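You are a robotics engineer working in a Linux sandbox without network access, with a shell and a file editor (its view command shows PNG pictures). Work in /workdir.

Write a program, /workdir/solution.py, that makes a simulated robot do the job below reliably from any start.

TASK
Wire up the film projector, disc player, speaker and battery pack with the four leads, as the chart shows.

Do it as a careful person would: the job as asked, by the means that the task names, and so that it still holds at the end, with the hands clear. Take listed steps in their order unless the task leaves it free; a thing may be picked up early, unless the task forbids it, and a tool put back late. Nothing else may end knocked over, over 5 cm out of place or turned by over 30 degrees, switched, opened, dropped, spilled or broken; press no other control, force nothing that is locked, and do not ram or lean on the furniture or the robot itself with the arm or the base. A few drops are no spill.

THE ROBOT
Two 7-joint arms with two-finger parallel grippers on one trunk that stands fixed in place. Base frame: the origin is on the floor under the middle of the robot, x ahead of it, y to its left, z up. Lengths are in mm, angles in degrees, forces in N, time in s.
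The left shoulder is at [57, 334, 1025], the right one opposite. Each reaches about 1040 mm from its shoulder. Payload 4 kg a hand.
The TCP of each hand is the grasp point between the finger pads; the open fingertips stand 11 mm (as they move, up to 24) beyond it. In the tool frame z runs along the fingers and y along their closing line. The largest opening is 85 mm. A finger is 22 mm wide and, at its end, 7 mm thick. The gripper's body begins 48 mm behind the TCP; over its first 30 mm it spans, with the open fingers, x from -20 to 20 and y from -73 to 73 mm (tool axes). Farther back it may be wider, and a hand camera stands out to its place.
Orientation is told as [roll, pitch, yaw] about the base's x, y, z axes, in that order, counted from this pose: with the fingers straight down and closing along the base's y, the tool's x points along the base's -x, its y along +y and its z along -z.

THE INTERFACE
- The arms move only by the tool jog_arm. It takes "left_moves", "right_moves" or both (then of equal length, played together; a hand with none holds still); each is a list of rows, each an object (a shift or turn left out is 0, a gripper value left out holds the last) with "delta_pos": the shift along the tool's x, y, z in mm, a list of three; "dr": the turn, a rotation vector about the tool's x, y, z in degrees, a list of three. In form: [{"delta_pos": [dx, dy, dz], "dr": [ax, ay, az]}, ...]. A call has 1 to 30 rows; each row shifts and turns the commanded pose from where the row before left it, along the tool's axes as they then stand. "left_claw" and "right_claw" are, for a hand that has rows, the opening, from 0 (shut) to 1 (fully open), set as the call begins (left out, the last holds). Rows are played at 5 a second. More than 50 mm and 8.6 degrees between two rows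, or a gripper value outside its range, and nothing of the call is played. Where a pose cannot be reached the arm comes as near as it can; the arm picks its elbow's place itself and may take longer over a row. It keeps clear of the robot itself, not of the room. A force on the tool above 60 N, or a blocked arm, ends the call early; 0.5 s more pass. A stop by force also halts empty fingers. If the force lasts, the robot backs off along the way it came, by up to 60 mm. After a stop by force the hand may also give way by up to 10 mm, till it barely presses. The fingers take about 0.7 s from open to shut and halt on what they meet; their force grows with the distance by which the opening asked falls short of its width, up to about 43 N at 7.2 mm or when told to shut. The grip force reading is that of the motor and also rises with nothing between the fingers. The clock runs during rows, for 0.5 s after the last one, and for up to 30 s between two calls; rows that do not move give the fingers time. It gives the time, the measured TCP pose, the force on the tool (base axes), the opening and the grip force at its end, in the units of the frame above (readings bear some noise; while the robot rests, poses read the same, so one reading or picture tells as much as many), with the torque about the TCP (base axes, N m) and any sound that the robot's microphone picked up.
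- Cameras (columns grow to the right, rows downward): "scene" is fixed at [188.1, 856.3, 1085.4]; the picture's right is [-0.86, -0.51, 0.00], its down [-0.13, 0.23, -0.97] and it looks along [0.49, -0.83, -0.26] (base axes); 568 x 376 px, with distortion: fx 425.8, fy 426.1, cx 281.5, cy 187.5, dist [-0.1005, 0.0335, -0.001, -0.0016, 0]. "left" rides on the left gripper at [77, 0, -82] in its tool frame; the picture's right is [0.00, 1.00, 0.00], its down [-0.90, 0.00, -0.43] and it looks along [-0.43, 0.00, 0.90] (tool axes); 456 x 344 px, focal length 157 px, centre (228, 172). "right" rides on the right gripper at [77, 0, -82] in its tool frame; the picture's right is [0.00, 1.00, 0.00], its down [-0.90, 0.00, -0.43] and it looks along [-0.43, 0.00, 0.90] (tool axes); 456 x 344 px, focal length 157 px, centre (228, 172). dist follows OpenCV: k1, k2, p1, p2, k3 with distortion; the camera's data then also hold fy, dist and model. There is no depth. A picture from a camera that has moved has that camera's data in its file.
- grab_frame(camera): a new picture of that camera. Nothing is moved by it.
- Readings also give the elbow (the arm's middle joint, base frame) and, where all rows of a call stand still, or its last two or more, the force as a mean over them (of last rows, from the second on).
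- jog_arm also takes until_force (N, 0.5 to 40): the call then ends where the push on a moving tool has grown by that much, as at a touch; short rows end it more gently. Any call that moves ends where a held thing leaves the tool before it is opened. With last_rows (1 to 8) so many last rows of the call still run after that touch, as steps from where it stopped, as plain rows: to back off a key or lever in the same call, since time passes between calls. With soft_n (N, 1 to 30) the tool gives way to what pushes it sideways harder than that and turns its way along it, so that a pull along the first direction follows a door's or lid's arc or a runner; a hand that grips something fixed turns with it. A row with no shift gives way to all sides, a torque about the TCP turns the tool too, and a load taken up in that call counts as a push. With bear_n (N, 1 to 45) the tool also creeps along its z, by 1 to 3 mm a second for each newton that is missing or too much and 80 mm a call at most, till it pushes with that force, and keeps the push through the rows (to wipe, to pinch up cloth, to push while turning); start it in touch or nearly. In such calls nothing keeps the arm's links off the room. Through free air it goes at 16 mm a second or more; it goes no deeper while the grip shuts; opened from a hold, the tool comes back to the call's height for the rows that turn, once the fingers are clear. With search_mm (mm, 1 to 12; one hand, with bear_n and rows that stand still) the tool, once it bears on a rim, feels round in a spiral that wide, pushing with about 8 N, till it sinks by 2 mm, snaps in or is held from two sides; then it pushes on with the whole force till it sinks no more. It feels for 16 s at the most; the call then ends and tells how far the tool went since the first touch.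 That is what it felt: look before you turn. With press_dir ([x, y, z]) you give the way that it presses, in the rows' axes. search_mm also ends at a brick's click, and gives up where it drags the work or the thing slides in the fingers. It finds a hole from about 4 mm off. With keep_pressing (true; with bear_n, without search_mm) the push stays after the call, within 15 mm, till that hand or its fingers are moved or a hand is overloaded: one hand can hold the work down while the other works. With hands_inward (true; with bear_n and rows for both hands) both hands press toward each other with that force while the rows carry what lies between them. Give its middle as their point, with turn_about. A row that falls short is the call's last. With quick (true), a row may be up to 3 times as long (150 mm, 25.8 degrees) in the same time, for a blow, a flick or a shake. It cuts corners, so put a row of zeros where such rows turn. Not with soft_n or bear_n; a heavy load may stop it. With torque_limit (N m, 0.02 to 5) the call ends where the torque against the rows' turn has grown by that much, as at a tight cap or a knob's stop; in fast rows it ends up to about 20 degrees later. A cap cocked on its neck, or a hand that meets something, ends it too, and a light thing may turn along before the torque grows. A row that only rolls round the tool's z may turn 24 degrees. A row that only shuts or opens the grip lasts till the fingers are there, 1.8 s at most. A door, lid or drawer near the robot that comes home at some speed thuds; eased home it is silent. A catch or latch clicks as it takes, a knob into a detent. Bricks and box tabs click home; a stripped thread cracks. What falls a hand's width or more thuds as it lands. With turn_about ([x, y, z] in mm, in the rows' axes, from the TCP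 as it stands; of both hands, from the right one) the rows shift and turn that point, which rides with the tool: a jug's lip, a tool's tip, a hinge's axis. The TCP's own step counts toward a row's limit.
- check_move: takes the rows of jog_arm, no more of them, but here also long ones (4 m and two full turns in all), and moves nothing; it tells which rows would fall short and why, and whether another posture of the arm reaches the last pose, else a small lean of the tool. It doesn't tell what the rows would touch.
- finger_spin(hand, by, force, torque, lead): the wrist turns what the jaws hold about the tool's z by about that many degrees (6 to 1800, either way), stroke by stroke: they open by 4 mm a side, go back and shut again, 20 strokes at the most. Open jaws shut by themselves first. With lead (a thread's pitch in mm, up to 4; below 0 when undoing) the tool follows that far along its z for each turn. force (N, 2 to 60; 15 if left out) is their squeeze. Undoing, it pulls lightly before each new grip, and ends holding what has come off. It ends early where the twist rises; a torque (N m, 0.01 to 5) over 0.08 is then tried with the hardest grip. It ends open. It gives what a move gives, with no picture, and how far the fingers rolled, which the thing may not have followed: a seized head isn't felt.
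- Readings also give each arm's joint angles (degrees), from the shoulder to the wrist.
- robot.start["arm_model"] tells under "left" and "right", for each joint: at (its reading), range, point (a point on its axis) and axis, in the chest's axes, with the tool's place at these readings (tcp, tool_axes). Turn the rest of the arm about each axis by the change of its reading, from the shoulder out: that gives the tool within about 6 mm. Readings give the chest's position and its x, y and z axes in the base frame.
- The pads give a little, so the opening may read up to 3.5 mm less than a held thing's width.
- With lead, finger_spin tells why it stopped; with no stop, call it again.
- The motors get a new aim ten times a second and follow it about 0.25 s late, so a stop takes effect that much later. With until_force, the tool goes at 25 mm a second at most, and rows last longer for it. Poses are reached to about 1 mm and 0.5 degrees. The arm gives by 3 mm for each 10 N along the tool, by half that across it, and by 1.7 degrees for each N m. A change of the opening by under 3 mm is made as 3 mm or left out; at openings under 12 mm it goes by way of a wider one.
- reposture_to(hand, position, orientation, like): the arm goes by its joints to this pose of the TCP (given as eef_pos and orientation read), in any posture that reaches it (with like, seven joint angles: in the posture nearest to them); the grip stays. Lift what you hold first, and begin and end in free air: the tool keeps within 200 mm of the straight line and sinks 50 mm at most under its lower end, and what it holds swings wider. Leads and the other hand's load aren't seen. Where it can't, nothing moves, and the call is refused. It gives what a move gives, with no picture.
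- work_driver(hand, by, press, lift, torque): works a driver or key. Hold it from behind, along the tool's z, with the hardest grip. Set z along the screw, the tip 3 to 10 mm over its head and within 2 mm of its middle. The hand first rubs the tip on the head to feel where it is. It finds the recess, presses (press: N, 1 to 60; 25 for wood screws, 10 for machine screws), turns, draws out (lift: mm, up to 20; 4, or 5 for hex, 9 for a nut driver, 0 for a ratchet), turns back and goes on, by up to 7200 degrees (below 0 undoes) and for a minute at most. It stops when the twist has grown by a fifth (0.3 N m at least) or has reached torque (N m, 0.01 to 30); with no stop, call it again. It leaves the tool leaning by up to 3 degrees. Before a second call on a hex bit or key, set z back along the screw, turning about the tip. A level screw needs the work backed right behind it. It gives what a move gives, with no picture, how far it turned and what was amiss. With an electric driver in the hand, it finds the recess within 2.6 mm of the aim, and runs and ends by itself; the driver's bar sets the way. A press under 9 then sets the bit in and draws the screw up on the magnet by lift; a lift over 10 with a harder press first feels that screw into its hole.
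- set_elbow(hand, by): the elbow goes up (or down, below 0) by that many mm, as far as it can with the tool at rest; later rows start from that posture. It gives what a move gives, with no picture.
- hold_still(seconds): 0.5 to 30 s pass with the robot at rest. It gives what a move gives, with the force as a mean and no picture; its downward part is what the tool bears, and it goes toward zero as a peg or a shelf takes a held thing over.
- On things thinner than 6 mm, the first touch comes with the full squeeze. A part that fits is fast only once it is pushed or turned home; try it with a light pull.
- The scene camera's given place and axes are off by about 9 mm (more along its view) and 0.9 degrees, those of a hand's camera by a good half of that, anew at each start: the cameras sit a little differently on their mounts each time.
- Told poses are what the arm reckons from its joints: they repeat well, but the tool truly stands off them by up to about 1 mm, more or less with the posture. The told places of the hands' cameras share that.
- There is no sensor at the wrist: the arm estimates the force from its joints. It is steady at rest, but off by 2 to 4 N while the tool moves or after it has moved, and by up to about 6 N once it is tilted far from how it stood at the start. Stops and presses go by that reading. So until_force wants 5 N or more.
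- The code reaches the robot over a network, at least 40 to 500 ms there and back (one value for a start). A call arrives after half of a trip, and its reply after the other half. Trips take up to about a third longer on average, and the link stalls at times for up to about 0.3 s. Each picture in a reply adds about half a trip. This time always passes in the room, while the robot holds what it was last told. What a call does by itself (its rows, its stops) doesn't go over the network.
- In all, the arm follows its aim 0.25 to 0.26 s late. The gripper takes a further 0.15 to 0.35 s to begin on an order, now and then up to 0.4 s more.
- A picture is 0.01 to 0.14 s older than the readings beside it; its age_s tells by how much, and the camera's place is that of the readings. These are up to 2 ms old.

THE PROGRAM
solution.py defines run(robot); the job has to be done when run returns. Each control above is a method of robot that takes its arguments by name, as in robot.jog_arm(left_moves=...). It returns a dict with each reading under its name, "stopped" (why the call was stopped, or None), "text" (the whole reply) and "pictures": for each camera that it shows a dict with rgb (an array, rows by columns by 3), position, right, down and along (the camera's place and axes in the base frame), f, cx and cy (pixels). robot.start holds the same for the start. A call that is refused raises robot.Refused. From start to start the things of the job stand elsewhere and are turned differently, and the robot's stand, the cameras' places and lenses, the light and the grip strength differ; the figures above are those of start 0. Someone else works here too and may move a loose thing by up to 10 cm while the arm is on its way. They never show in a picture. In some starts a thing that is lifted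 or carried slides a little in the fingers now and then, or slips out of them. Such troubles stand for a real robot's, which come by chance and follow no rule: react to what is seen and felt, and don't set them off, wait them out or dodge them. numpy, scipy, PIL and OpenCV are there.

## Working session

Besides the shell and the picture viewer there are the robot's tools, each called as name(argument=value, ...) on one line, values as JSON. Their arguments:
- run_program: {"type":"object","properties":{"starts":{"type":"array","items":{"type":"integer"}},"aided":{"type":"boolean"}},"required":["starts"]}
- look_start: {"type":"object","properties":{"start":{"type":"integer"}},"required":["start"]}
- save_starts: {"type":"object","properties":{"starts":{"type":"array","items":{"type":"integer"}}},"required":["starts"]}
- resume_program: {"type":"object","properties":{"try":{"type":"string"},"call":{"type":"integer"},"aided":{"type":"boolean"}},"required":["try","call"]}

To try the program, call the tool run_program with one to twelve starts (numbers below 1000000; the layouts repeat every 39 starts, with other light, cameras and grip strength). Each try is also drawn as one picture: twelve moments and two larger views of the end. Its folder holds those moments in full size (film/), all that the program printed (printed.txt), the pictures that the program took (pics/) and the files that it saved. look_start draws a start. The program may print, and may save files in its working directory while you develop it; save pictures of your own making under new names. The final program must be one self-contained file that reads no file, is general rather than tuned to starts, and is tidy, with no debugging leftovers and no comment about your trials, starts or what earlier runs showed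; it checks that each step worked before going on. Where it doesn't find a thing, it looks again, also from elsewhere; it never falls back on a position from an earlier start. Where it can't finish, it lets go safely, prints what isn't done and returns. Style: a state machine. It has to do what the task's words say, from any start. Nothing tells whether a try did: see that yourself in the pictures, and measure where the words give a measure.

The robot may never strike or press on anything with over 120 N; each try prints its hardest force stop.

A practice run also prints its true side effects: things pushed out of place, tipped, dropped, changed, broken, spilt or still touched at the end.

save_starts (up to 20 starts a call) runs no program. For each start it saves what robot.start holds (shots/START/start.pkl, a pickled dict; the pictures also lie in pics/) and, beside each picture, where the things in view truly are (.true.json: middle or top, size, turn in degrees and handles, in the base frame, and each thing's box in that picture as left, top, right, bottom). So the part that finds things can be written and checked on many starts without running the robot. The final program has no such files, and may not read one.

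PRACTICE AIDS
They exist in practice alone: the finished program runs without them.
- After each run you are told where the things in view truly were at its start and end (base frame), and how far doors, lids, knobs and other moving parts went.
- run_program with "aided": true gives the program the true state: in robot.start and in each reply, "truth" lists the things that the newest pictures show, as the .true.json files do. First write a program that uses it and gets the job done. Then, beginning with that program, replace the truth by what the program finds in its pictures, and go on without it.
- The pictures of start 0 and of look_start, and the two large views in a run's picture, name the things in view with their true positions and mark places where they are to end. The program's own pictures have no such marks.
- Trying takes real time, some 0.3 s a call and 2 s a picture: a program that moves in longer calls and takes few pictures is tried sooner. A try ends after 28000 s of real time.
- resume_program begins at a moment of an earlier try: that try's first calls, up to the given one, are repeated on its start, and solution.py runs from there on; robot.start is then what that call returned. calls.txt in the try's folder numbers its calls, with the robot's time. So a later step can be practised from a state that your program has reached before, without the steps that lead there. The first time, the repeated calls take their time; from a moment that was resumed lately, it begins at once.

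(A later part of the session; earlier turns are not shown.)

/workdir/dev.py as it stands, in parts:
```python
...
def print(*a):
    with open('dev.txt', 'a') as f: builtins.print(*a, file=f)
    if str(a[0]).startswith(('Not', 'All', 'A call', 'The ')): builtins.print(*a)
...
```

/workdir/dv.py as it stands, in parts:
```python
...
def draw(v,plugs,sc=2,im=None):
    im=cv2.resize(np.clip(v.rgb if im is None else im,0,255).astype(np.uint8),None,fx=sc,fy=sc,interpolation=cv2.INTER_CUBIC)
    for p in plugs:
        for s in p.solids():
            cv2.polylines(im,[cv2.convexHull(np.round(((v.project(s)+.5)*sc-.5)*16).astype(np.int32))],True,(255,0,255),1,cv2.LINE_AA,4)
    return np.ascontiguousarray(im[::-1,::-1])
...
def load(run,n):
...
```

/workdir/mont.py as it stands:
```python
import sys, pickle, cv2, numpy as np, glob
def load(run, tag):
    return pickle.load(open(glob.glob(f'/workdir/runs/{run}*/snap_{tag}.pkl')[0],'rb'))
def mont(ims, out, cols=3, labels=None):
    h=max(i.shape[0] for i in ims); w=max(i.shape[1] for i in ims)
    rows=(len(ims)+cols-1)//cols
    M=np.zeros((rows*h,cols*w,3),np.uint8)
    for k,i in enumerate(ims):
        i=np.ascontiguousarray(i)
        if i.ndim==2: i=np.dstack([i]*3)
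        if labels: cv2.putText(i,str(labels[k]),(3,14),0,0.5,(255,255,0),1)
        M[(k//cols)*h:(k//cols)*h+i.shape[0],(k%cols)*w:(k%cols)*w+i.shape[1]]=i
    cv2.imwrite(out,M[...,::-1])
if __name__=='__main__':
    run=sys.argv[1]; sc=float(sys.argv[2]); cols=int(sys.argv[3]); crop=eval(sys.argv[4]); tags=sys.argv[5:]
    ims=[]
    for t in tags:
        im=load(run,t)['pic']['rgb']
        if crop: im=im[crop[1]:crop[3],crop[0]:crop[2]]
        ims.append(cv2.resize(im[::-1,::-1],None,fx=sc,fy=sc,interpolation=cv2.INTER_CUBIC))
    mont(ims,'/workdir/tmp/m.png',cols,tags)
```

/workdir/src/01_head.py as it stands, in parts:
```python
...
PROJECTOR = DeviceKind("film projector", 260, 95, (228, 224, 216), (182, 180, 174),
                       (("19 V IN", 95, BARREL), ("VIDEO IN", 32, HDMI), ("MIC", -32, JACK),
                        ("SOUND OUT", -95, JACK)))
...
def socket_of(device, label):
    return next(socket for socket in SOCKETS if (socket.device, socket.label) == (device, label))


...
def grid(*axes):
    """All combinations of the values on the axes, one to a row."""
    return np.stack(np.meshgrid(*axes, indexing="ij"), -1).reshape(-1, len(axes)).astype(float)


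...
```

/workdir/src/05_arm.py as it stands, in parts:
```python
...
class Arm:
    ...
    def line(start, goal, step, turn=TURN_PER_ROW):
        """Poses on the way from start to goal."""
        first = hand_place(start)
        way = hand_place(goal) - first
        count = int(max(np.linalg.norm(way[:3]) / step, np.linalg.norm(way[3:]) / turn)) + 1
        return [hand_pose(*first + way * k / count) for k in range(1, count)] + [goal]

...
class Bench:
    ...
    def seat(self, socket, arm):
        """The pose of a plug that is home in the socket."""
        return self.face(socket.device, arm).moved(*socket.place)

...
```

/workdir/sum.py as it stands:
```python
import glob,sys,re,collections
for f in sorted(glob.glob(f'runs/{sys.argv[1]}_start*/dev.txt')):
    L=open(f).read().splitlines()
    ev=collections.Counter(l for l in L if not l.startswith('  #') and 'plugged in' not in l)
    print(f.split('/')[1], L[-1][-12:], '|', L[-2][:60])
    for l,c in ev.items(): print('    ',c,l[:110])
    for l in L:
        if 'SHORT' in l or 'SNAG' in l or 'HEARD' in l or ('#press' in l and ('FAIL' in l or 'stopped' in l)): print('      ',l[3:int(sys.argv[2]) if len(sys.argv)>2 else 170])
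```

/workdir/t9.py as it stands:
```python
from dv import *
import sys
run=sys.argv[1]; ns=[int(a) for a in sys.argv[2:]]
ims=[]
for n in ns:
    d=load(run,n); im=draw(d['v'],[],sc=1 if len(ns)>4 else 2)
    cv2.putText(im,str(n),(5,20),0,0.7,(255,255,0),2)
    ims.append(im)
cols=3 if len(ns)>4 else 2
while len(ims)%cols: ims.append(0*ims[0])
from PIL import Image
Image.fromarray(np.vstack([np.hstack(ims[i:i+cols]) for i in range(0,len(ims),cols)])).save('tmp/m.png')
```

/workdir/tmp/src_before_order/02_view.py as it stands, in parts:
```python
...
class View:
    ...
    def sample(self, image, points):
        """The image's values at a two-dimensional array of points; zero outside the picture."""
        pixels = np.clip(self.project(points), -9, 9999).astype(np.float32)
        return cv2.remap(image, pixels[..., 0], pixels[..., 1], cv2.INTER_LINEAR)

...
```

```bash
cd /workdir; python sum.py 022 200; grep -v "#hold\|#sees\|#press\|#locate\|#seated" runs/022_start15/dev.txt | cut -c1-200 | head -70
```

```text
022_start13 E v99 t=561  | All four leads are plugged in.
     1 VIDEO OUT of the disc player: the plug is laid down to be taken anew
022_start15 v432 t=1534  | All four leads are plugged in.
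     1 VIDEO IN of the film projector: the plug is moved out of the other leads' way
     1 VIDEO OUT of the disc player: the plug is moved out of the other leads' way
     3 VIDEO OUT of the disc player: the fingers shut to 24.1 mm
     4 VIDEO OUT of the disc player: the plug isn't where it seemed to be
     1 VIDEO IN of the film projector: the fingers shut to 24.4 mm
     3 VIDEO IN of the film projector: the plug isn't where it seemed to be
     3 No loose blue plug is in sight.
     2 VIDEO IN of the film projector: the fingers shut to 24.1 mm
     1 VIDEO OUT of the disc player: the fingers shut to 23.7 mm
     2 VIDEO IN of the film projector: the fingers came down on something
     1 VIDEO IN of the film projector: the plug is laid down to be taken anew
       MOVE SHORT right [ 554.2 -105.7  889.2    0.    10.     0. ] [ 553.8 -112.6  889.2   -0.1    9.8    0. ] [ 0.8 -0.1 -1.1] 
       MOVE SHORT left [562.8 157.3 825.1   0.   -0.    0. ] [561.9 162.  828.8   0.   -0.    0. ] [ 1.5 -1.2 -0.4] 
022_start20  v113 t=588  | All four leads are plugged in.
     1 SOUND OUT of the film projector: the plug is moved out of the other leads' way
     3 SOUND OUT of the film projector: there is no room for the fingers at the plug
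022_start26  v101 t=619  | All four leads are plugged in.
     1 VIDEO OUT of the disc player: the plug is moved out of the other leads' way
022_start33 v143 t=1018  | All four leads are plugged in.
     1 VIDEO IN of the film projector: the plug is moved out of the other leads' way
     1 VIDEO IN of the film projector: the fingers shut to 24.1 mm
     1 VIDEO IN of the film projector: the plug isn't where it seemed to be
     1 VIDEO IN of the film projector: the plug hasn't snapped home
     1 VIDEO IN of the film projector: the plug isn't in the socket
     1 VIDEO IN of the film projector: the plug is laid down to be taken anew
       press HDMI FAIL   w 21.2 maxF 26 lat [5.6 4.2] off [1.  0.5] 1.0:3(0.5) 2.2:6(0.1) 3.1:9(0.2) 3.9:11(0.3) 4.0:16(0.3) 4.1:18(0.4) 4.1:19(0.3) 4.2:21(0.3) 4.2:24(0.3) 4.3:25(0.4) 4.4:26(0.3) 4.4:26(
022_start36  v108 t=668  | All four leads are plugged in.
     1 VIDEO OUT of the disc player: the plug is moved out of the other leads' way
     1 5 V IN of the disc player: the plug has slid in the fingers
     1 5 V IN of the disc player: the plug is laid down to be taken anew
  #survey -> CALIBRATE v6 t=16 
  #calibrate -> CHOOSE v18 t=54 
  #cal [(array([ 1.1, -2.1,  4. , -0.2, -0.2,  0. ]), np.float64(740.1)), (array([-4.1, -3.8, -0.9, -0.2, -0.2, -0.5]), np.float64(739.21))] {'b': array([701.2, 228.8,   0.6]), 'd': array([730.5, 422.
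  #search red [('barrel', array([646.2,  -5.8]), -9, 0.88), ('barrel', array([634. , -94.9]), -9, 0.88)]
  #search green [('jack', array([ 675.1, -220.1]), 18, 0.86), ('jack', array([ 704.1, -315.1]), 17, 0.73)]
  #search white [('USB-C', array([624.2, 432.9]), -16, 0.88), ('USB-A', array([584.5, 298.3]), -17, 0.9)]
  #search blue [('HDMI', array([629.7, 222.6]), 5, 0.86), ('HDMI', array([653.6, -44.3]), 1, 0.9)]
  #clear -> APPROACH v22 t=73 
  #plan left SHIFT [-14.5   0. ] 0.8 6 6 [653.1 -45.6 765.    3.   -0. ] [543.6 150.7] inway
  #grip -> LAY_DOWN v24 t=87 left
VIDEO IN of the film projector: the plug is moved out of the other leads' way
  #lay_down -> CHOOSE v24 t=102 left
  #search red [('barrel', array([645.6,  -6.8]), -9, 0.87), ('barrel', array([634. , -95.9]), -9, 0.78)]
  #search green [('jack', array([ 675.3, -220.3]), 17, 0.87), ('jack', array([ 704.2, -315.5]), 18, 0.81)]
  #search white [('USB-C', array([622.8, 433.1]), -16, 0.89), ('USB-A', array([584.3, 298.4]), -16, 0.89)]
  #search blue [('HDMI', array([629.3, 226.5]), -36, 0.87), ('HDMI', array([541.9, 149.3]), 9, 0.93)]
  #clear -> APPROACH v28 t=120 
  #plan left SHIFT [-14.5   0. ] 0.8 6 6 [628.3 226.9 765.  -38.   -0. ] [564.3 224.5] inway
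  #grip -> LAY_DOWN v30 t=134 left
VIDEO OUT of the disc player: the plug is moved out of the other leads' way
  #lay_down -> CHOOSE v30 t=143 left
  #search red [('barrel', array([645.9,  -6.5]), -8, 0.86), ('barrel', array([633.5, -95.6]), -8, 0.86)]
  #search green [('jack', array([ 675.1, -220.1]), 17, 0.81), ('jack', array([ 704.6, -315.2]), 18, 0.77)]
  #search white [('USB-C', array([623.9, 433. ]), -17, 0.89), ('USB-A', array([585. , 298.3]), -17, 0.9)]
  #search blue [('HDMI', array([565.1, 219.7]), -18, 0.91), ('HDMI', array([527.8, 155.4]), 40, 0.9)]
  #clear -> CHOOSE v34 t=157 
  #search red [('barrel', array([645.4,  -6.7]), -8, 0.86), ('barrel', array([633.3, -95.8]), -9, 0.85)]
  #plan left PLUG_IN [-14.5   0. ] 0.8 6 6 [638.7  -5.5 767.6  -9.2  20. ] False 
  #grip -> SIGHT v38 t=183 left
  #push -> RELEASE v41 t=211 left
19 V of the battery pack: plugged in
  #search red [('barrel', array([598.9,  -5.6]), -67, 0.78)]
  #plan right PLUG_IN [-14.5   0. ] 0.8 6 6 [595.6   1.7 766.7 -66.1  20. ] False 
  #grip -> SIGHT v45 t=235 right
  #push -> RELEASE v48 t=267 right
19 V IN of the film projector: plugged in
  #search green [('jack', array([ 674.9, -220.6]), 17, 0.88), ('jack', array([ 704.1, -316. ]), 18, 0.81)]
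  #search white [('USB-C', array([623. , 433.2]), -16, 0.89), ('USB-A', array([584.9, 298.4]), -17, 0.9)]
  #search blue [('HDMI', array([564.3, 219.8]), -18, 0.91), ('HDMI', array([527.3, 155.3]), 40, 0.9)]
  #clear -> CHOOSE v52 t=280 
  #search green [('jack', array([ 675. , -220.2]), 17, 0.86), ('jack', array([ 704.5, -315.7]), 18, 0.78)]
  #plan right PLUG_IN [-14.5   0. ] 0.8 6 6 [ 667.3 -224.   766.7   17.4   20. ] False 
  #grip -> SIGHT v57 t=298 right
  #push -> RELEASE v60 t=320 right
SOUND OUT of the film projector: plugged in
  #search green [('jack', array([ 666. , -276.6]), -45, 0.75)]
  #plan right PLUG_IN [-14.5   0. ] 0.8 6 6 [ 658.  -269.   766.7  -42.8   27. ] False 
  #grip -> SIGHT v64 t=339 right
  #push -> RELEASE v67 t=360 right
SOUND IN of the speaker: plugged in
  #search white [('USB-C', array([623.3, 433.2]), -16, 0.89), ('USB-A', array([584.8, 298.3]), -17, 0.89)]
  #search blue [('HDMI', array([564.6, 220.1]), -18, 0.91), ('HDMI', array([527.6, 155.5]), 41, 0.9)]
  #clear -> CHOOSE v69 t=368 
  #search white [('USB-C', array([624.3, 432.8]), -17, 0.9), ('USB-A', array([584.8, 298.5]), -18, 0.89)]
  #plan left PLUG_IN [-14.5   0. ] 0.8 6 6 [614.8 435.7 767.6 -16.4  20. ] False 
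  #grip -> SIGHT v73 t=387 left
  #push -> RELEASE v76 t=402 left
5 V IN of the disc player: plugged in
  #search white [('USB-A', array([587.4, 299.5]), -38, 0.89)]
  #plan left PLUG_IN [-14.5   0. ] 0.8 6 6 [579.9 304.8 767.5 -36.8  20. ] False 
  #grip -> SIGHT v80 t=421 left
  #push -> RELEASE v83 t=437 left
5 V of the battery pack: plugged in
  #search blue [('HDMI', array([564.9, 219.7]), -17, 0.91), ('HDMI', array([527.5, 155.2]), 40, 0.9)]
  #plan left PLUG_IN [-14.5   0. ] 0.8 6 6 [555.  222.3 767.3 -17.1  20. ] False 
VIDEO OUT of the disc player: the fingers shut to 24.1 mm
  #grip -> CHOOSE v86 t=453 left
  #search blue [('HDMI', array([563.7, 221.8]), 167, 0.7), ('HDMI', array([526. , 155.5]), 39, 0.92)]
VIDEO OUT of the disc player: the plug isn't where it seemed to be
  #approach -> CHOOSE v101 t=498 
```

```bash
cd /workdir && python t9.py 022_start15 28 34 84 85 86 87; python - <<'E'
from dv import *
for n in (22,28,34,84,86,87,110,200,300,400):
    d=load('022_start15',n); print(n,[{k:(np.round(v).tolist() if k!='name' else '') for k,v in t.items() if k in('centre','yaw','tilt','roll')} for t in d['truth'] if t['name']=='blue plug'])
print([t for t in d['truth'] if 'plug' in t['name']][:1])
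E
grep -n "plan\|shut\|laid\|came down\|plugged in" runs/022_start15/dev.txt | cut -c1-130 | sed -n 15,60p
```

```text
22 [{'centre': [629.0, 221.0, 746.0], 'yaw': -85.0, 'tilt': 90}, {'centre': [653.0, -47.0, 746.0], 'yaw': -87.0, 'tilt': 90}]
28 [{'centre': [629.0, 225.0, 746.0], 'yaw': -128.0, 'tilt': 90}, {'centre': [542.0, 148.0, 746.0], 'yaw': -81.0, 'tilt': 90}]
34 [{'centre': [562.0, 219.0, 751.0], 'yaw': -106.0, 'tilt': 90}, {'centre': [526.0, 154.0, 750.0], 'yaw': -50.0, 'tilt': 90}]
84 [{'centre': [562.0, 219.0, 751.0], 'yaw': -106.0, 'tilt': 90}, {'centre': [526.0, 154.0, 750.0], 'yaw': -51.0, 'tilt': 90}]
86 [{'centre': [562.0, 219.0, 751.0], 'yaw': -106.0, 'tilt': 90}, {'centre': [526.0, 154.0, 750.0], 'yaw': -51.0, 'tilt': 90}]
87 [{'centre': [562.0, 219.0, 751.0], 'yaw': -108.0, 'tilt': 90}, {'centre': [526.0, 154.0, 750.0], 'yaw': -50.0, 'tilt': 90}]
110 [{'centre': [562.0, 219.0, 751.0], 'yaw': -108.0, 'tilt': 90}, {'centre': [526.0, 154.0, 750.0], 'yaw': -50.0, 'tilt': 90}]
200 [{'centre': [561.0, 218.0, 750.0], 'yaw': -110.0, 'tilt': 90}, {'centre': [524.0, 156.0, 750.0], 'yaw': -47.0, 'tilt': 90}]
300 [{'centre': [561.0, 219.0, 750.0], 'yaw': -111.0, 'tilt': 90}, {'centre': [523.0, 156.0, 750.0], 'yaw': -46.0, 'tilt': 91}]
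400 [{'centre': [560.0, 218.0, 750.0], 'yaw': -112.0, 'tilt': 90}, {'centre': [523.0, 156.0, 750.0], 'yaw': -46.0, 'tilt': 90}]
[{'name': 'white plug', 'centre': [714.0, 465.0, 776.0], 'size': [13.0, 9.0, 44.0], 'yaw': -89.0, 'tilt': 91, 'foot_top_z': [771.0, 781.0]}]
95:  #plan left PLUG_IN [-14.5   0. ] 0.8 6 6 [555.  222.3 767.3 -17.1  20. ] False 
96:VIDEO OUT of the disc player: the fingers shut to 24.1 mm
102:  #plan left PLUG_IN [-14.5   0. ] 0.8 6 6 [520.1 150.1 767.3  40.8  20. ] False 
103:VIDEO IN of the film projector: the fingers shut to 24.4 mm
124:  #plan left SHIFT [-14.5   0. ] 0.8 6 6 [562.7 220.7 765.  -19.8  -0. ] [555.3 257.2] 
125:VIDEO OUT of the disc player: the fingers shut to 24.1 mm
131:  #plan left SHIFT [-14.5   0. ] 0.8 6 6 [524.9 157.3 765.   44.1  -0. ] [536.4  91. ] 
132:VIDEO IN of the film projector: the fingers shut to 24.1 mm
153:  #plan left SHIFT [-5.  0.] 0.8 6 6 [570.8 217.4 765.  -20.8  -0. ] [535.3 283.2] 
154:VIDEO OUT of the disc player: the fingers shut to 23.7 mm
160:  #plan left SHIFT [-5.  0.] 0.8 6 6 [531.4 163.9 765.   44.6  -0. ] [536.3  90.6] 
161:VIDEO IN of the film projector: the fingers shut to 24.1 mm
182:  #plan left SHIFT [-27.   0.] 0.8 6 6 [550.  224.3 765.  -22.   -0. ] [555.1 257.4] 
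183:VIDEO OUT of the disc player: the fingers shut to 24.1 mm
187:  #plan left SHIFT [-27.   0.] 0.8 6 6 [515.3 148.7 765.   45.6  -0. ] [541.2  89.8] 
188:VIDEO IN of the film projector: the fingers came down on something
194:  #plan left TUG [-43.   -0.5] 0.5 4 4 [504.3 136.7 765.   51.3  -0. ] [536.2  90.7] 
195:VIDEO IN of the film projector: the fingers came down on something
199:  #plan left TUG [-52.9  -1.3] 0.5 4 4 [497.7 129.  765.   48.3  -0. ] [535.8  90.3] 
201:VIDEO IN of the film projector: the plug is laid down to be taken anew
204:  #plan left PLUG_IN [-14.5   0. ] 0.8 6 6 [554.9 227.1 767.3 -25.3  20. ] False 
212:VIDEO OUT of the disc player: plugged in
214:  #plan left PLUG_IN [-14.5   0. ] 0.8 6 6 [562.2  80.4 767.3 -26.9  20. ] False 
222:VIDEO IN of the film projector: plugged in
236:All four leads are plugged in.
```

View /workdir/tmp/m.png

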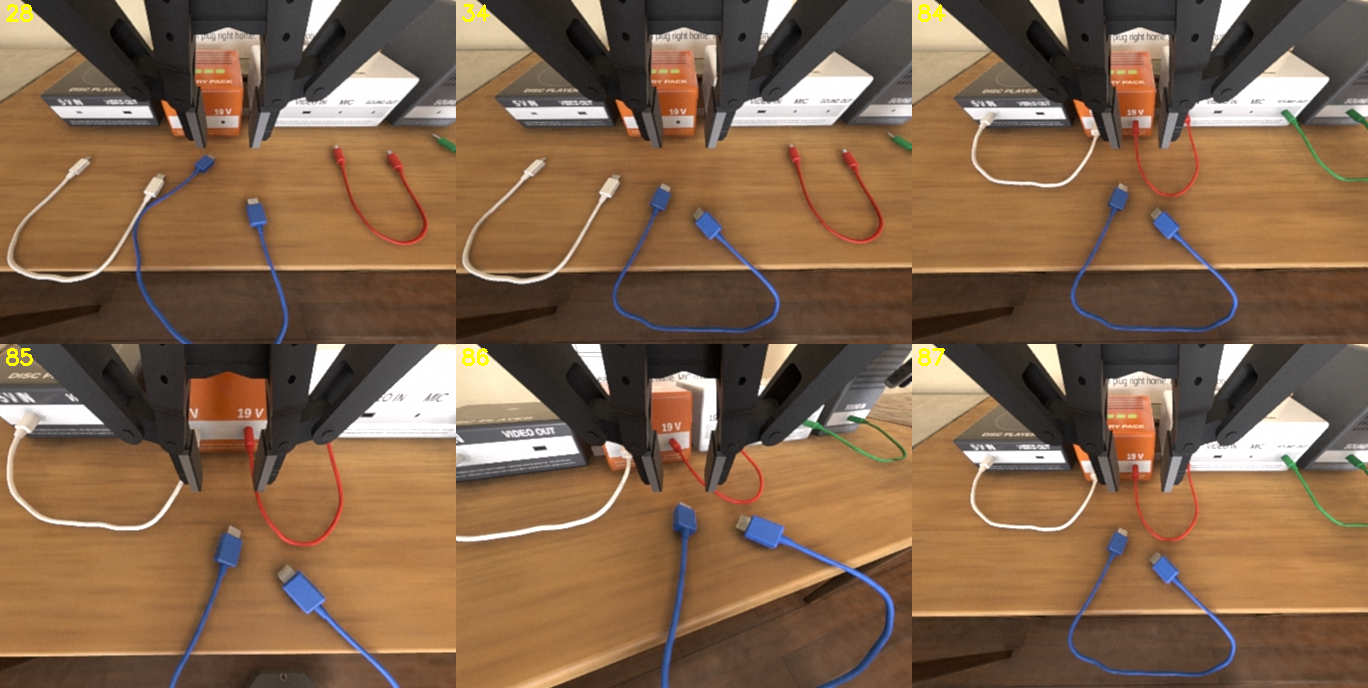

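```bash
cd /workdir && grep -v "#locate\|#seated" runs/022_start33/dev.txt | cut -c1-170 | sed -n '/5 V of the battery pack: plugged/,$p' | head -60; grep -v "#hold\|#sees\|#press\|#locate\|#seated" runs/022_start20/dev.txt | cut -c1-170 | sed -n 4,42p | grep -v "search white\|#push"
```

```text
5 V of the battery pack: plugged in
  #search blue [('HDMI', array([559.6, 115.6]), -37, 0.9), ('HDMI', array([566.5,  41.7]), 17, 0.91)]
  #plan left PLUG_IN [-14.5   0. ] 0.8 6 6 [557.2  39.6 767.9  17.7  20. ] False 
VIDEO IN of the film projector: the fingers shut to 24.1 mm
  #grip -> CHOOSE v82 t=599 left
  #search blue [('HDMI', array([559.8, 115.3]), -38, 0.91), ('HDMI', array([562.8,  47.8]), 163, 0.56)]
VIDEO IN of the film projector: the plug isn't where it seemed to be
  #approach -> CHOOSE v89 t=625 
  #search blue [('HDMI', array([558.7, 116. ]), -38, 0.92)]
  #plan left PLUG_IN [-14.5   0. ] 0.8 6 6 [552.1 120.9 767.9 -39.2  20. ] False 
  #hold w 21.2 None true-est [-1.9 -0.4  0.3] dyaw 1 dpitch 0
  #grip -> SIGHT v110 t=717 left
  #hold w 21.2 [ 0.  -1.5] true-est [-1.   0.6 -0.4] dyaw -1 dpitch -0
  #sees True [730.9 318.9  -0.2] [730. 320.  -0.] true-est [-1.   0.7 -0.1] dyaw 1 dpitch 0
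  #sees True [730.3 319.5   0.2] [730. 320.  -0.] true-est [-1.9  0.9  0.4] dyaw 1 dpitch 0
  #press HDMI SNAP snap  w 21.2 maxF 27 lat [2.3 3.9] off [0.5 0.2] 0.8:2(0.1) 2.5:6(-0.2) 3.9:10(-0.1) 4.1:15(-0.1) 4.5:15(-0.1) 4.5:18(-0.1) 4.6:19(-0.1) 4.6:21(-0.1) 4
  #push -> RELEASE v113 t=760 left
VIDEO OUT of the disc player: plugged in
  #search blue [('HDMI', array([566.9,  40.9]), 16, 0.91)]
  #plan left PLUG_IN [-14.5   0. ] 0.8 6 6 [557.2  39.4 767.9  17.7  20. ] False 
  #hold w 21.2 None true-est [-1.2  1.  -0.7] dyaw -1 dpitch 0
  #grip -> SIGHT v117 t=787 left
  #hold w 21.2 [ 0.2 -1. ] true-est [-1.4  0.5 -0.4] dyaw 1 dpitch -0
  #sees True [731.1 -96.5   0. ] [731. -95.  -0.] true-est [-1.8 -0.1 -0.5] dyaw -1 dpitch -0
  #sees True [730.6 -95.8  -0.2] [731. -95.  -0.] true-est [-1.2  0.4 -0.7] dyaw -1 dpitch 0
  #press HDMI FAIL   w 21.2 maxF 26 lat [5.6 4.2] off [1.  0.5] 1.0:3(0.5) 2.2:6(0.1) 3.1:9(0.2) 3.9:11(0.3) 4.0:16(0.3) 4.1:18(0.4) 4.1:19(0.3) 4.2:21(0.3) 4.2:24(0.3) 4
  #push -> RELEASE v120 t=841 left
VIDEO IN of the film projector: the plug hasn't snapped home
VIDEO IN of the film projector: the plug isn't in the socket
  #reseat -> CHOOSE v122 t=864 left
  #search blue [('HDMI', array([711.8, -50.4]), -23, 0.79)]
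  #plan right TUG [-67.8   1.3] 0.5 1.5 1.5 [654.7 -22.4 765.8 -18.1  -0. ] [595.8 -64.4] 
  #grip -> LAY_DOWN v124 t=889 right
VIDEO IN of the film projector: the plug is laid down to be taken anew
  #lay_down -> CHOOSE v124 t=900 right
  #search blue [('HDMI', array([553.9, -90.4]), -59, 0.93)]
  #plan right PLUG_IN [-14.5   0. ] 0.8 6 6 [548.7 -82.5 768.2 -59.   20. ] False 
  #hold w 20.8 None true-est [ 2.8 -0.2 -0.9] dyaw -0 dpitch 0
  #grip -> SIGHT v128 t=922 right
  #hold w 21.2 [ 1.5 -0.5] true-est [ 2.7 -0.1 -1.3] dyaw 0 dpitch 0
  #sees True [731.1 -94.3   0. ] [731. -95.  -0.] true-est [ 2.2  0.5 -0.5] dyaw -0 dpitch -0
  #sees True [730.3 -94.6   0. ] [731. -95.  -0.] true-est [ 1.7 -0.4 -1.1] dyaw -0 dpitch -0
  #press HDMI SNAP snap  w 20.8 maxF 26 lat [2.4 3.4] off [0.5 0.2] -0.7:7(0.1) 0.6:9(0.2) 1.2:13(0.1) 2.1:16(0.2) 3.2:20(0.2) 3.2:21(0.2) 3.6:22(0.2) 3.6:24(0.2) 3.7:25(
  #push -> RELEASE v131 t=965 right
VIDEO IN of the film projector: plugged in
  #inspect -> FINISH v143 t=1013 
All four leads are plugged in.
  #finish -> DONE v143 t=1018 
  #search red [('barrel', array([ 611.2, -194.9]), -5, 0.83), ('barrel', array([ 605.6, -285.7]), -5, 0.78)]
  #search green [('jack', array([ 534.4, -228.5]), -7, 0.88), ('jack', array([ 526.3, -321.7]), -8, 0.89)]
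  #clear -> APPROACH v24 t=70 
  #plan right SHIFT [-14.5   0. ] 0.8 6 6 [ 533.7 -228.2  765.3   -6.3   -0. ] [ 542.4 -364.5] inway
  #grip -> LAY_DOWN v26 t=83 right
SOUND OUT of the film projector: the plug is moved out of the other leads' way
  #lay_down -> CHOOSE v26 t=95 right
  #search red [('barrel', array([ 612.1, -195.9]), -5, 0.72), ('barrel', array([ 605. , -284.9]), -4, 0.73)]
  #search green [('jack', array([ 527.1, -337.2]), 61, 0.83), ('jack', array([ 541.3, -365.1]), -5, 0.84)]
  #search blue [('HDMI', array([574.8, 122.5]), 7, 0.91), ('HDMI', array([ 609.2, -145.5]), 4, 0.87)]
  #clear -> CHOOSE v30 t=104 
  #search red [('barrel', array([ 612.9, -195.8]), -5, 0.74), ('barrel', array([ 604.8, -284.7]), -4, 0.74)]
  #plan right PLUG_IN [-14.5   0. ] 0.8 6 6 [ 603.  -194.6  767.6   -4.1   20. ] False 
  #grip -> SIGHT v35 t=127 right
19 V of the battery pack: plugged in
  #search red [('barrel', array([ 556.9, -154.8]), -87, 0.84)]
  #plan right PLUG_IN [-14.5   0. ] 0.8 6 6 [ 556.3 -147.7  767.6  -86.    20. ] False 
  #grip -> SIGHT v42 t=192 right
19 V IN of the film projector: plugged in
  #search green [('jack', array([ 527. , -337.6]), 61, 0.84), ('jack', array([ 541.5, -365.2]), -5, 0.85)]
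  #search blue [('HDMI', array([574.9, 123.1]), 9, 0.89), ('HDMI', array([ 612.4, -143. ]), -4, 0.86)]
  #clear -> CHOOSE v48 t=240 
  #search green [('jack', array([ 527.2, -337.5]), 61, 0.82), ('jack', array([ 541.9, -365. ]), -5, 0.77)]
SOUND OUT of the film projector: there is no room for the fingers at the plug
  #approach -> CHOOSE v50 t=246 
  #search green [('jack', array([ 527. , -337.5]), 61, 0.84), ('jack', array([ 541.5, -365. ]), -5, 0.85)]
SOUND OUT of the film projector: there is no room for the fingers at the plug
  #approach -> CHOOSE v52 t=252 
  #search green [('jack', array([ 527.1, -337.3]), 61, 0.83), ('jack', array([ 541.7, -365. ]), -5, 0.73)]
SOUND OUT of the film projector: there is no room for the fingers at the plug
  #approach -> CHOOSE v54 t=258 
  #search green [('jack', array([ 526.9, -337.3]), 61, 0.83), ('jack', array([ 541.4, -364.9]), -5, 0.84)]
  #plan right PLUG_IN [-14.5   0. ] 0.8 6 6 [ 530.3 -363.6  767.6   -5.3   27. ] False 
  #grip -> SIGHT v58 t=275 right
```

```bash
cd /workdir && python - <<'E'
from dv import *
from PIL import Image
ims=[]
for r,n in (('022_start33',80),('022_start33',120),('022_start33',122),('022_start33',124),('022_start33',132),('022_start20',49)):
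    d=load(r,n); im=draw(d['v'],[],sc=1); cv2.putText(im,str(n),(5,20),0,0.7,(255,255,0),2); ims.append(im)
    print(n,d['state'],[(t['name'][0],np.round(t['centre']).tolist(),t['yaw'],t['tilt']) for t in d['truth'] if t['name'] in('blue plug','red lead')])
Image.fromarray(np.vstack([np.hstack(ims[i:i+3]) for i in (0,3)])).save('tmp/m.png')
E
grep -A3 "press HDMI FAIL" runs/022_start33/dev.txt | cut -c1-420; grep -n "#seated\|#locate" runs/022_start33/dev.txt | head -3; ls runs/022_start33/film | tail -3
```

```text
  #press HDMI FAIL   w 21.2 maxF 26 lat [5.6 4.2] off [1.  0.5] 1.0:3(0.5) 2.2:6(0.1) 3.1:9(0.2) 3.9:11(0.3) 4.0:16(0.3) 4.1:18(0.4) 4.1:19(0.3) 4.2:21(0.3) 4.2:24(0.3) 4.3:25(0.4) 4.4:26(0.3) 4.4:26(0.3) 4.4:26(0.3) 4.4:24(0.3) 4.5:22(0.3) 4.7:25(0.4) 4.8:26(0.4) 6.8:24(0.3)
  #push -> RELEASE v120 t=841 left
VIDEO IN of the film projector: the plug hasn't snapped home
  #locate film projector True v121 [730.8 -96.1   0.2] [731. -95.  -0.]
112:  #locate film projector True v121 [730.8 -96.1   0.2] [731. -95.  -0.]
113:  #seated VIDEO IN of the film projector v122 None
131:  #locate speaker True v132 [ 730.7 -314.1   -0.9] [ 730. -315.   -0.]
09_772s.png
10_905s.png
11_1018s.pngTraceback (most recent call last):
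  File "<stdin>", line 6, in <module>
KeyError: 'yaw'
```

View /workdir/tmp/m.png

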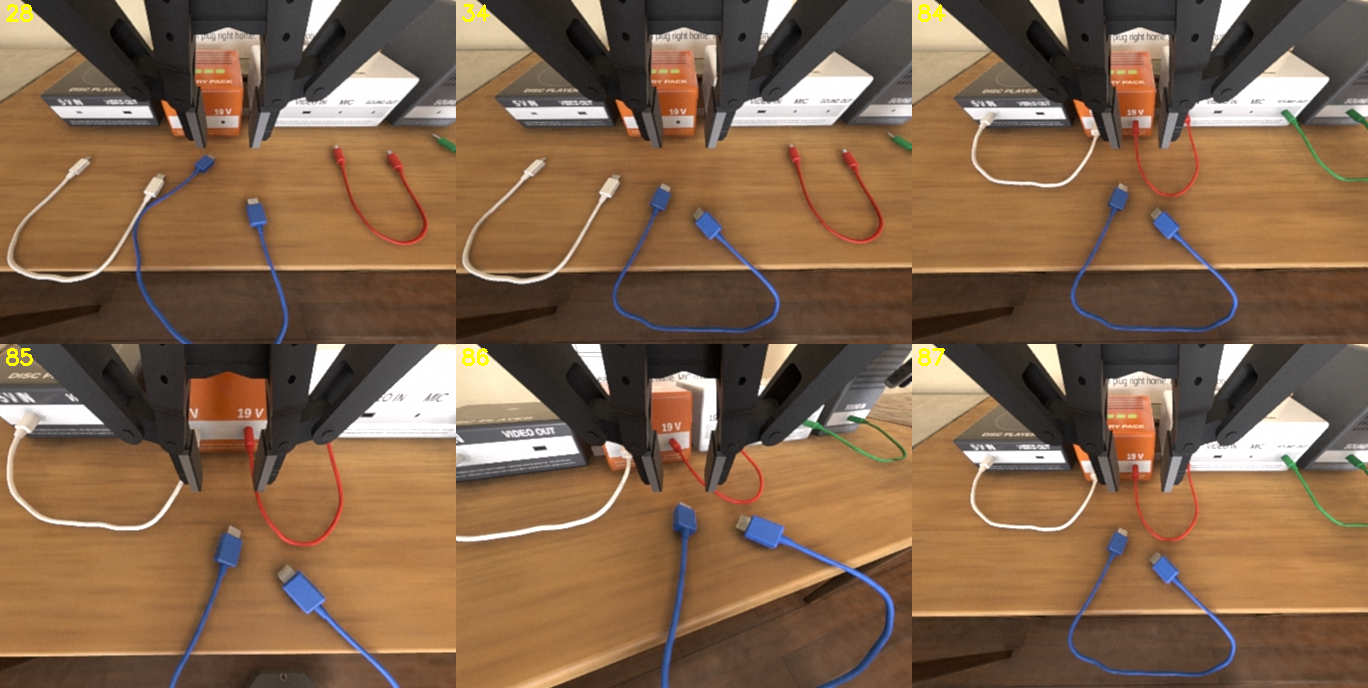

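```bash
cd /workdir && cat > t35.py <<'E'
from dv import *
from PIL import Image
import sys
ims=[]
for a in sys.argv[1:]:
    if '_' in a: r=a; continue
    n=int(a); d=load(r,n); im=draw(d['v'],[],sc=1); cv2.putText(im,str(n),(5,20),0,0.7,(255,255,0),2); ims.append(im)
while len(ims)%3: ims.append(0*ims[0])
Image.fromarray(np.vstack([np.hstack(ims[i:i+3]) for i in range(0,len(ims),3)])).save('tmp/m.png')
E
python t35.py 022_start33 80 120 122 124 137 022_start20 49
```

```text
(no output)
```

View /workdir/tmp/m.png

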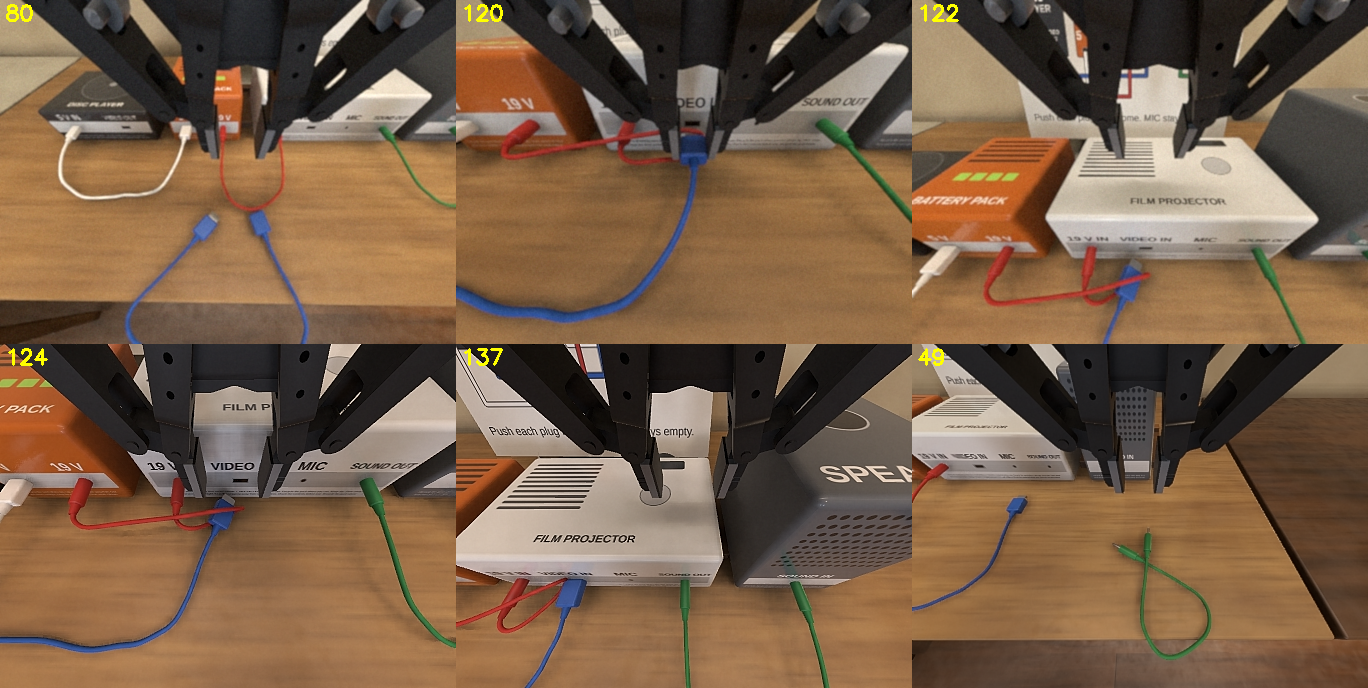

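```bash
cd /workdir && cat > t36.py <<'E'
from dv import *
from PIL import Image
import os
tiles=[]
for r in sorted(glob.glob('runs/022*')):
    for f in sorted(glob.glob(r+'/v*.pkl')):
        d=pickle.load(open(f,'rb'))
        if d['state']=='choose' and len(d['filled'])==6 and d['hand'][0][2]>880: break
    d=load(r[5:],int(f[-7:-4])); v=d['v']; b=d['bench']; o=b.seat(socket_of(PROJECTOR,'19 V IN'),d['A']).origin
    pts=grid(o[0]+10-1.25*np.arange(220),o[1]+420-1.25*np.arange(560),(744,)).reshape(220,560,3)
    im=np.ascontiguousarray(np.clip(v.sample(v.rgb,pts),0,255).astype(np.uint8))
    for x in (50,100,150,200): cv2.line(im,(0,int((x+10)/1.25)),(560,int((x+10)/1.25)),(255,255,255),1); cv2.putText(im,str(x),(0,int((x+8)/1.25)),0,0.4,(255,255,0),1)
    for y in (365,275,163,97,0,-63,-190): cv2.line(im,(int((420-y)/1.25),0),(int((420-y)/1.25),220),(0,255,255),1)
    cv2.putText(im,r[-2:],(520,20),0,0.7,(255,255,0),2); tiles.append(im)
Image.fromarray(np.vstack([np.hstack(tiles[i:i+2]) for i in range(0,6,2)])).save('tmp/m.png')
E
python t36.py
```

```text
(no output)
```

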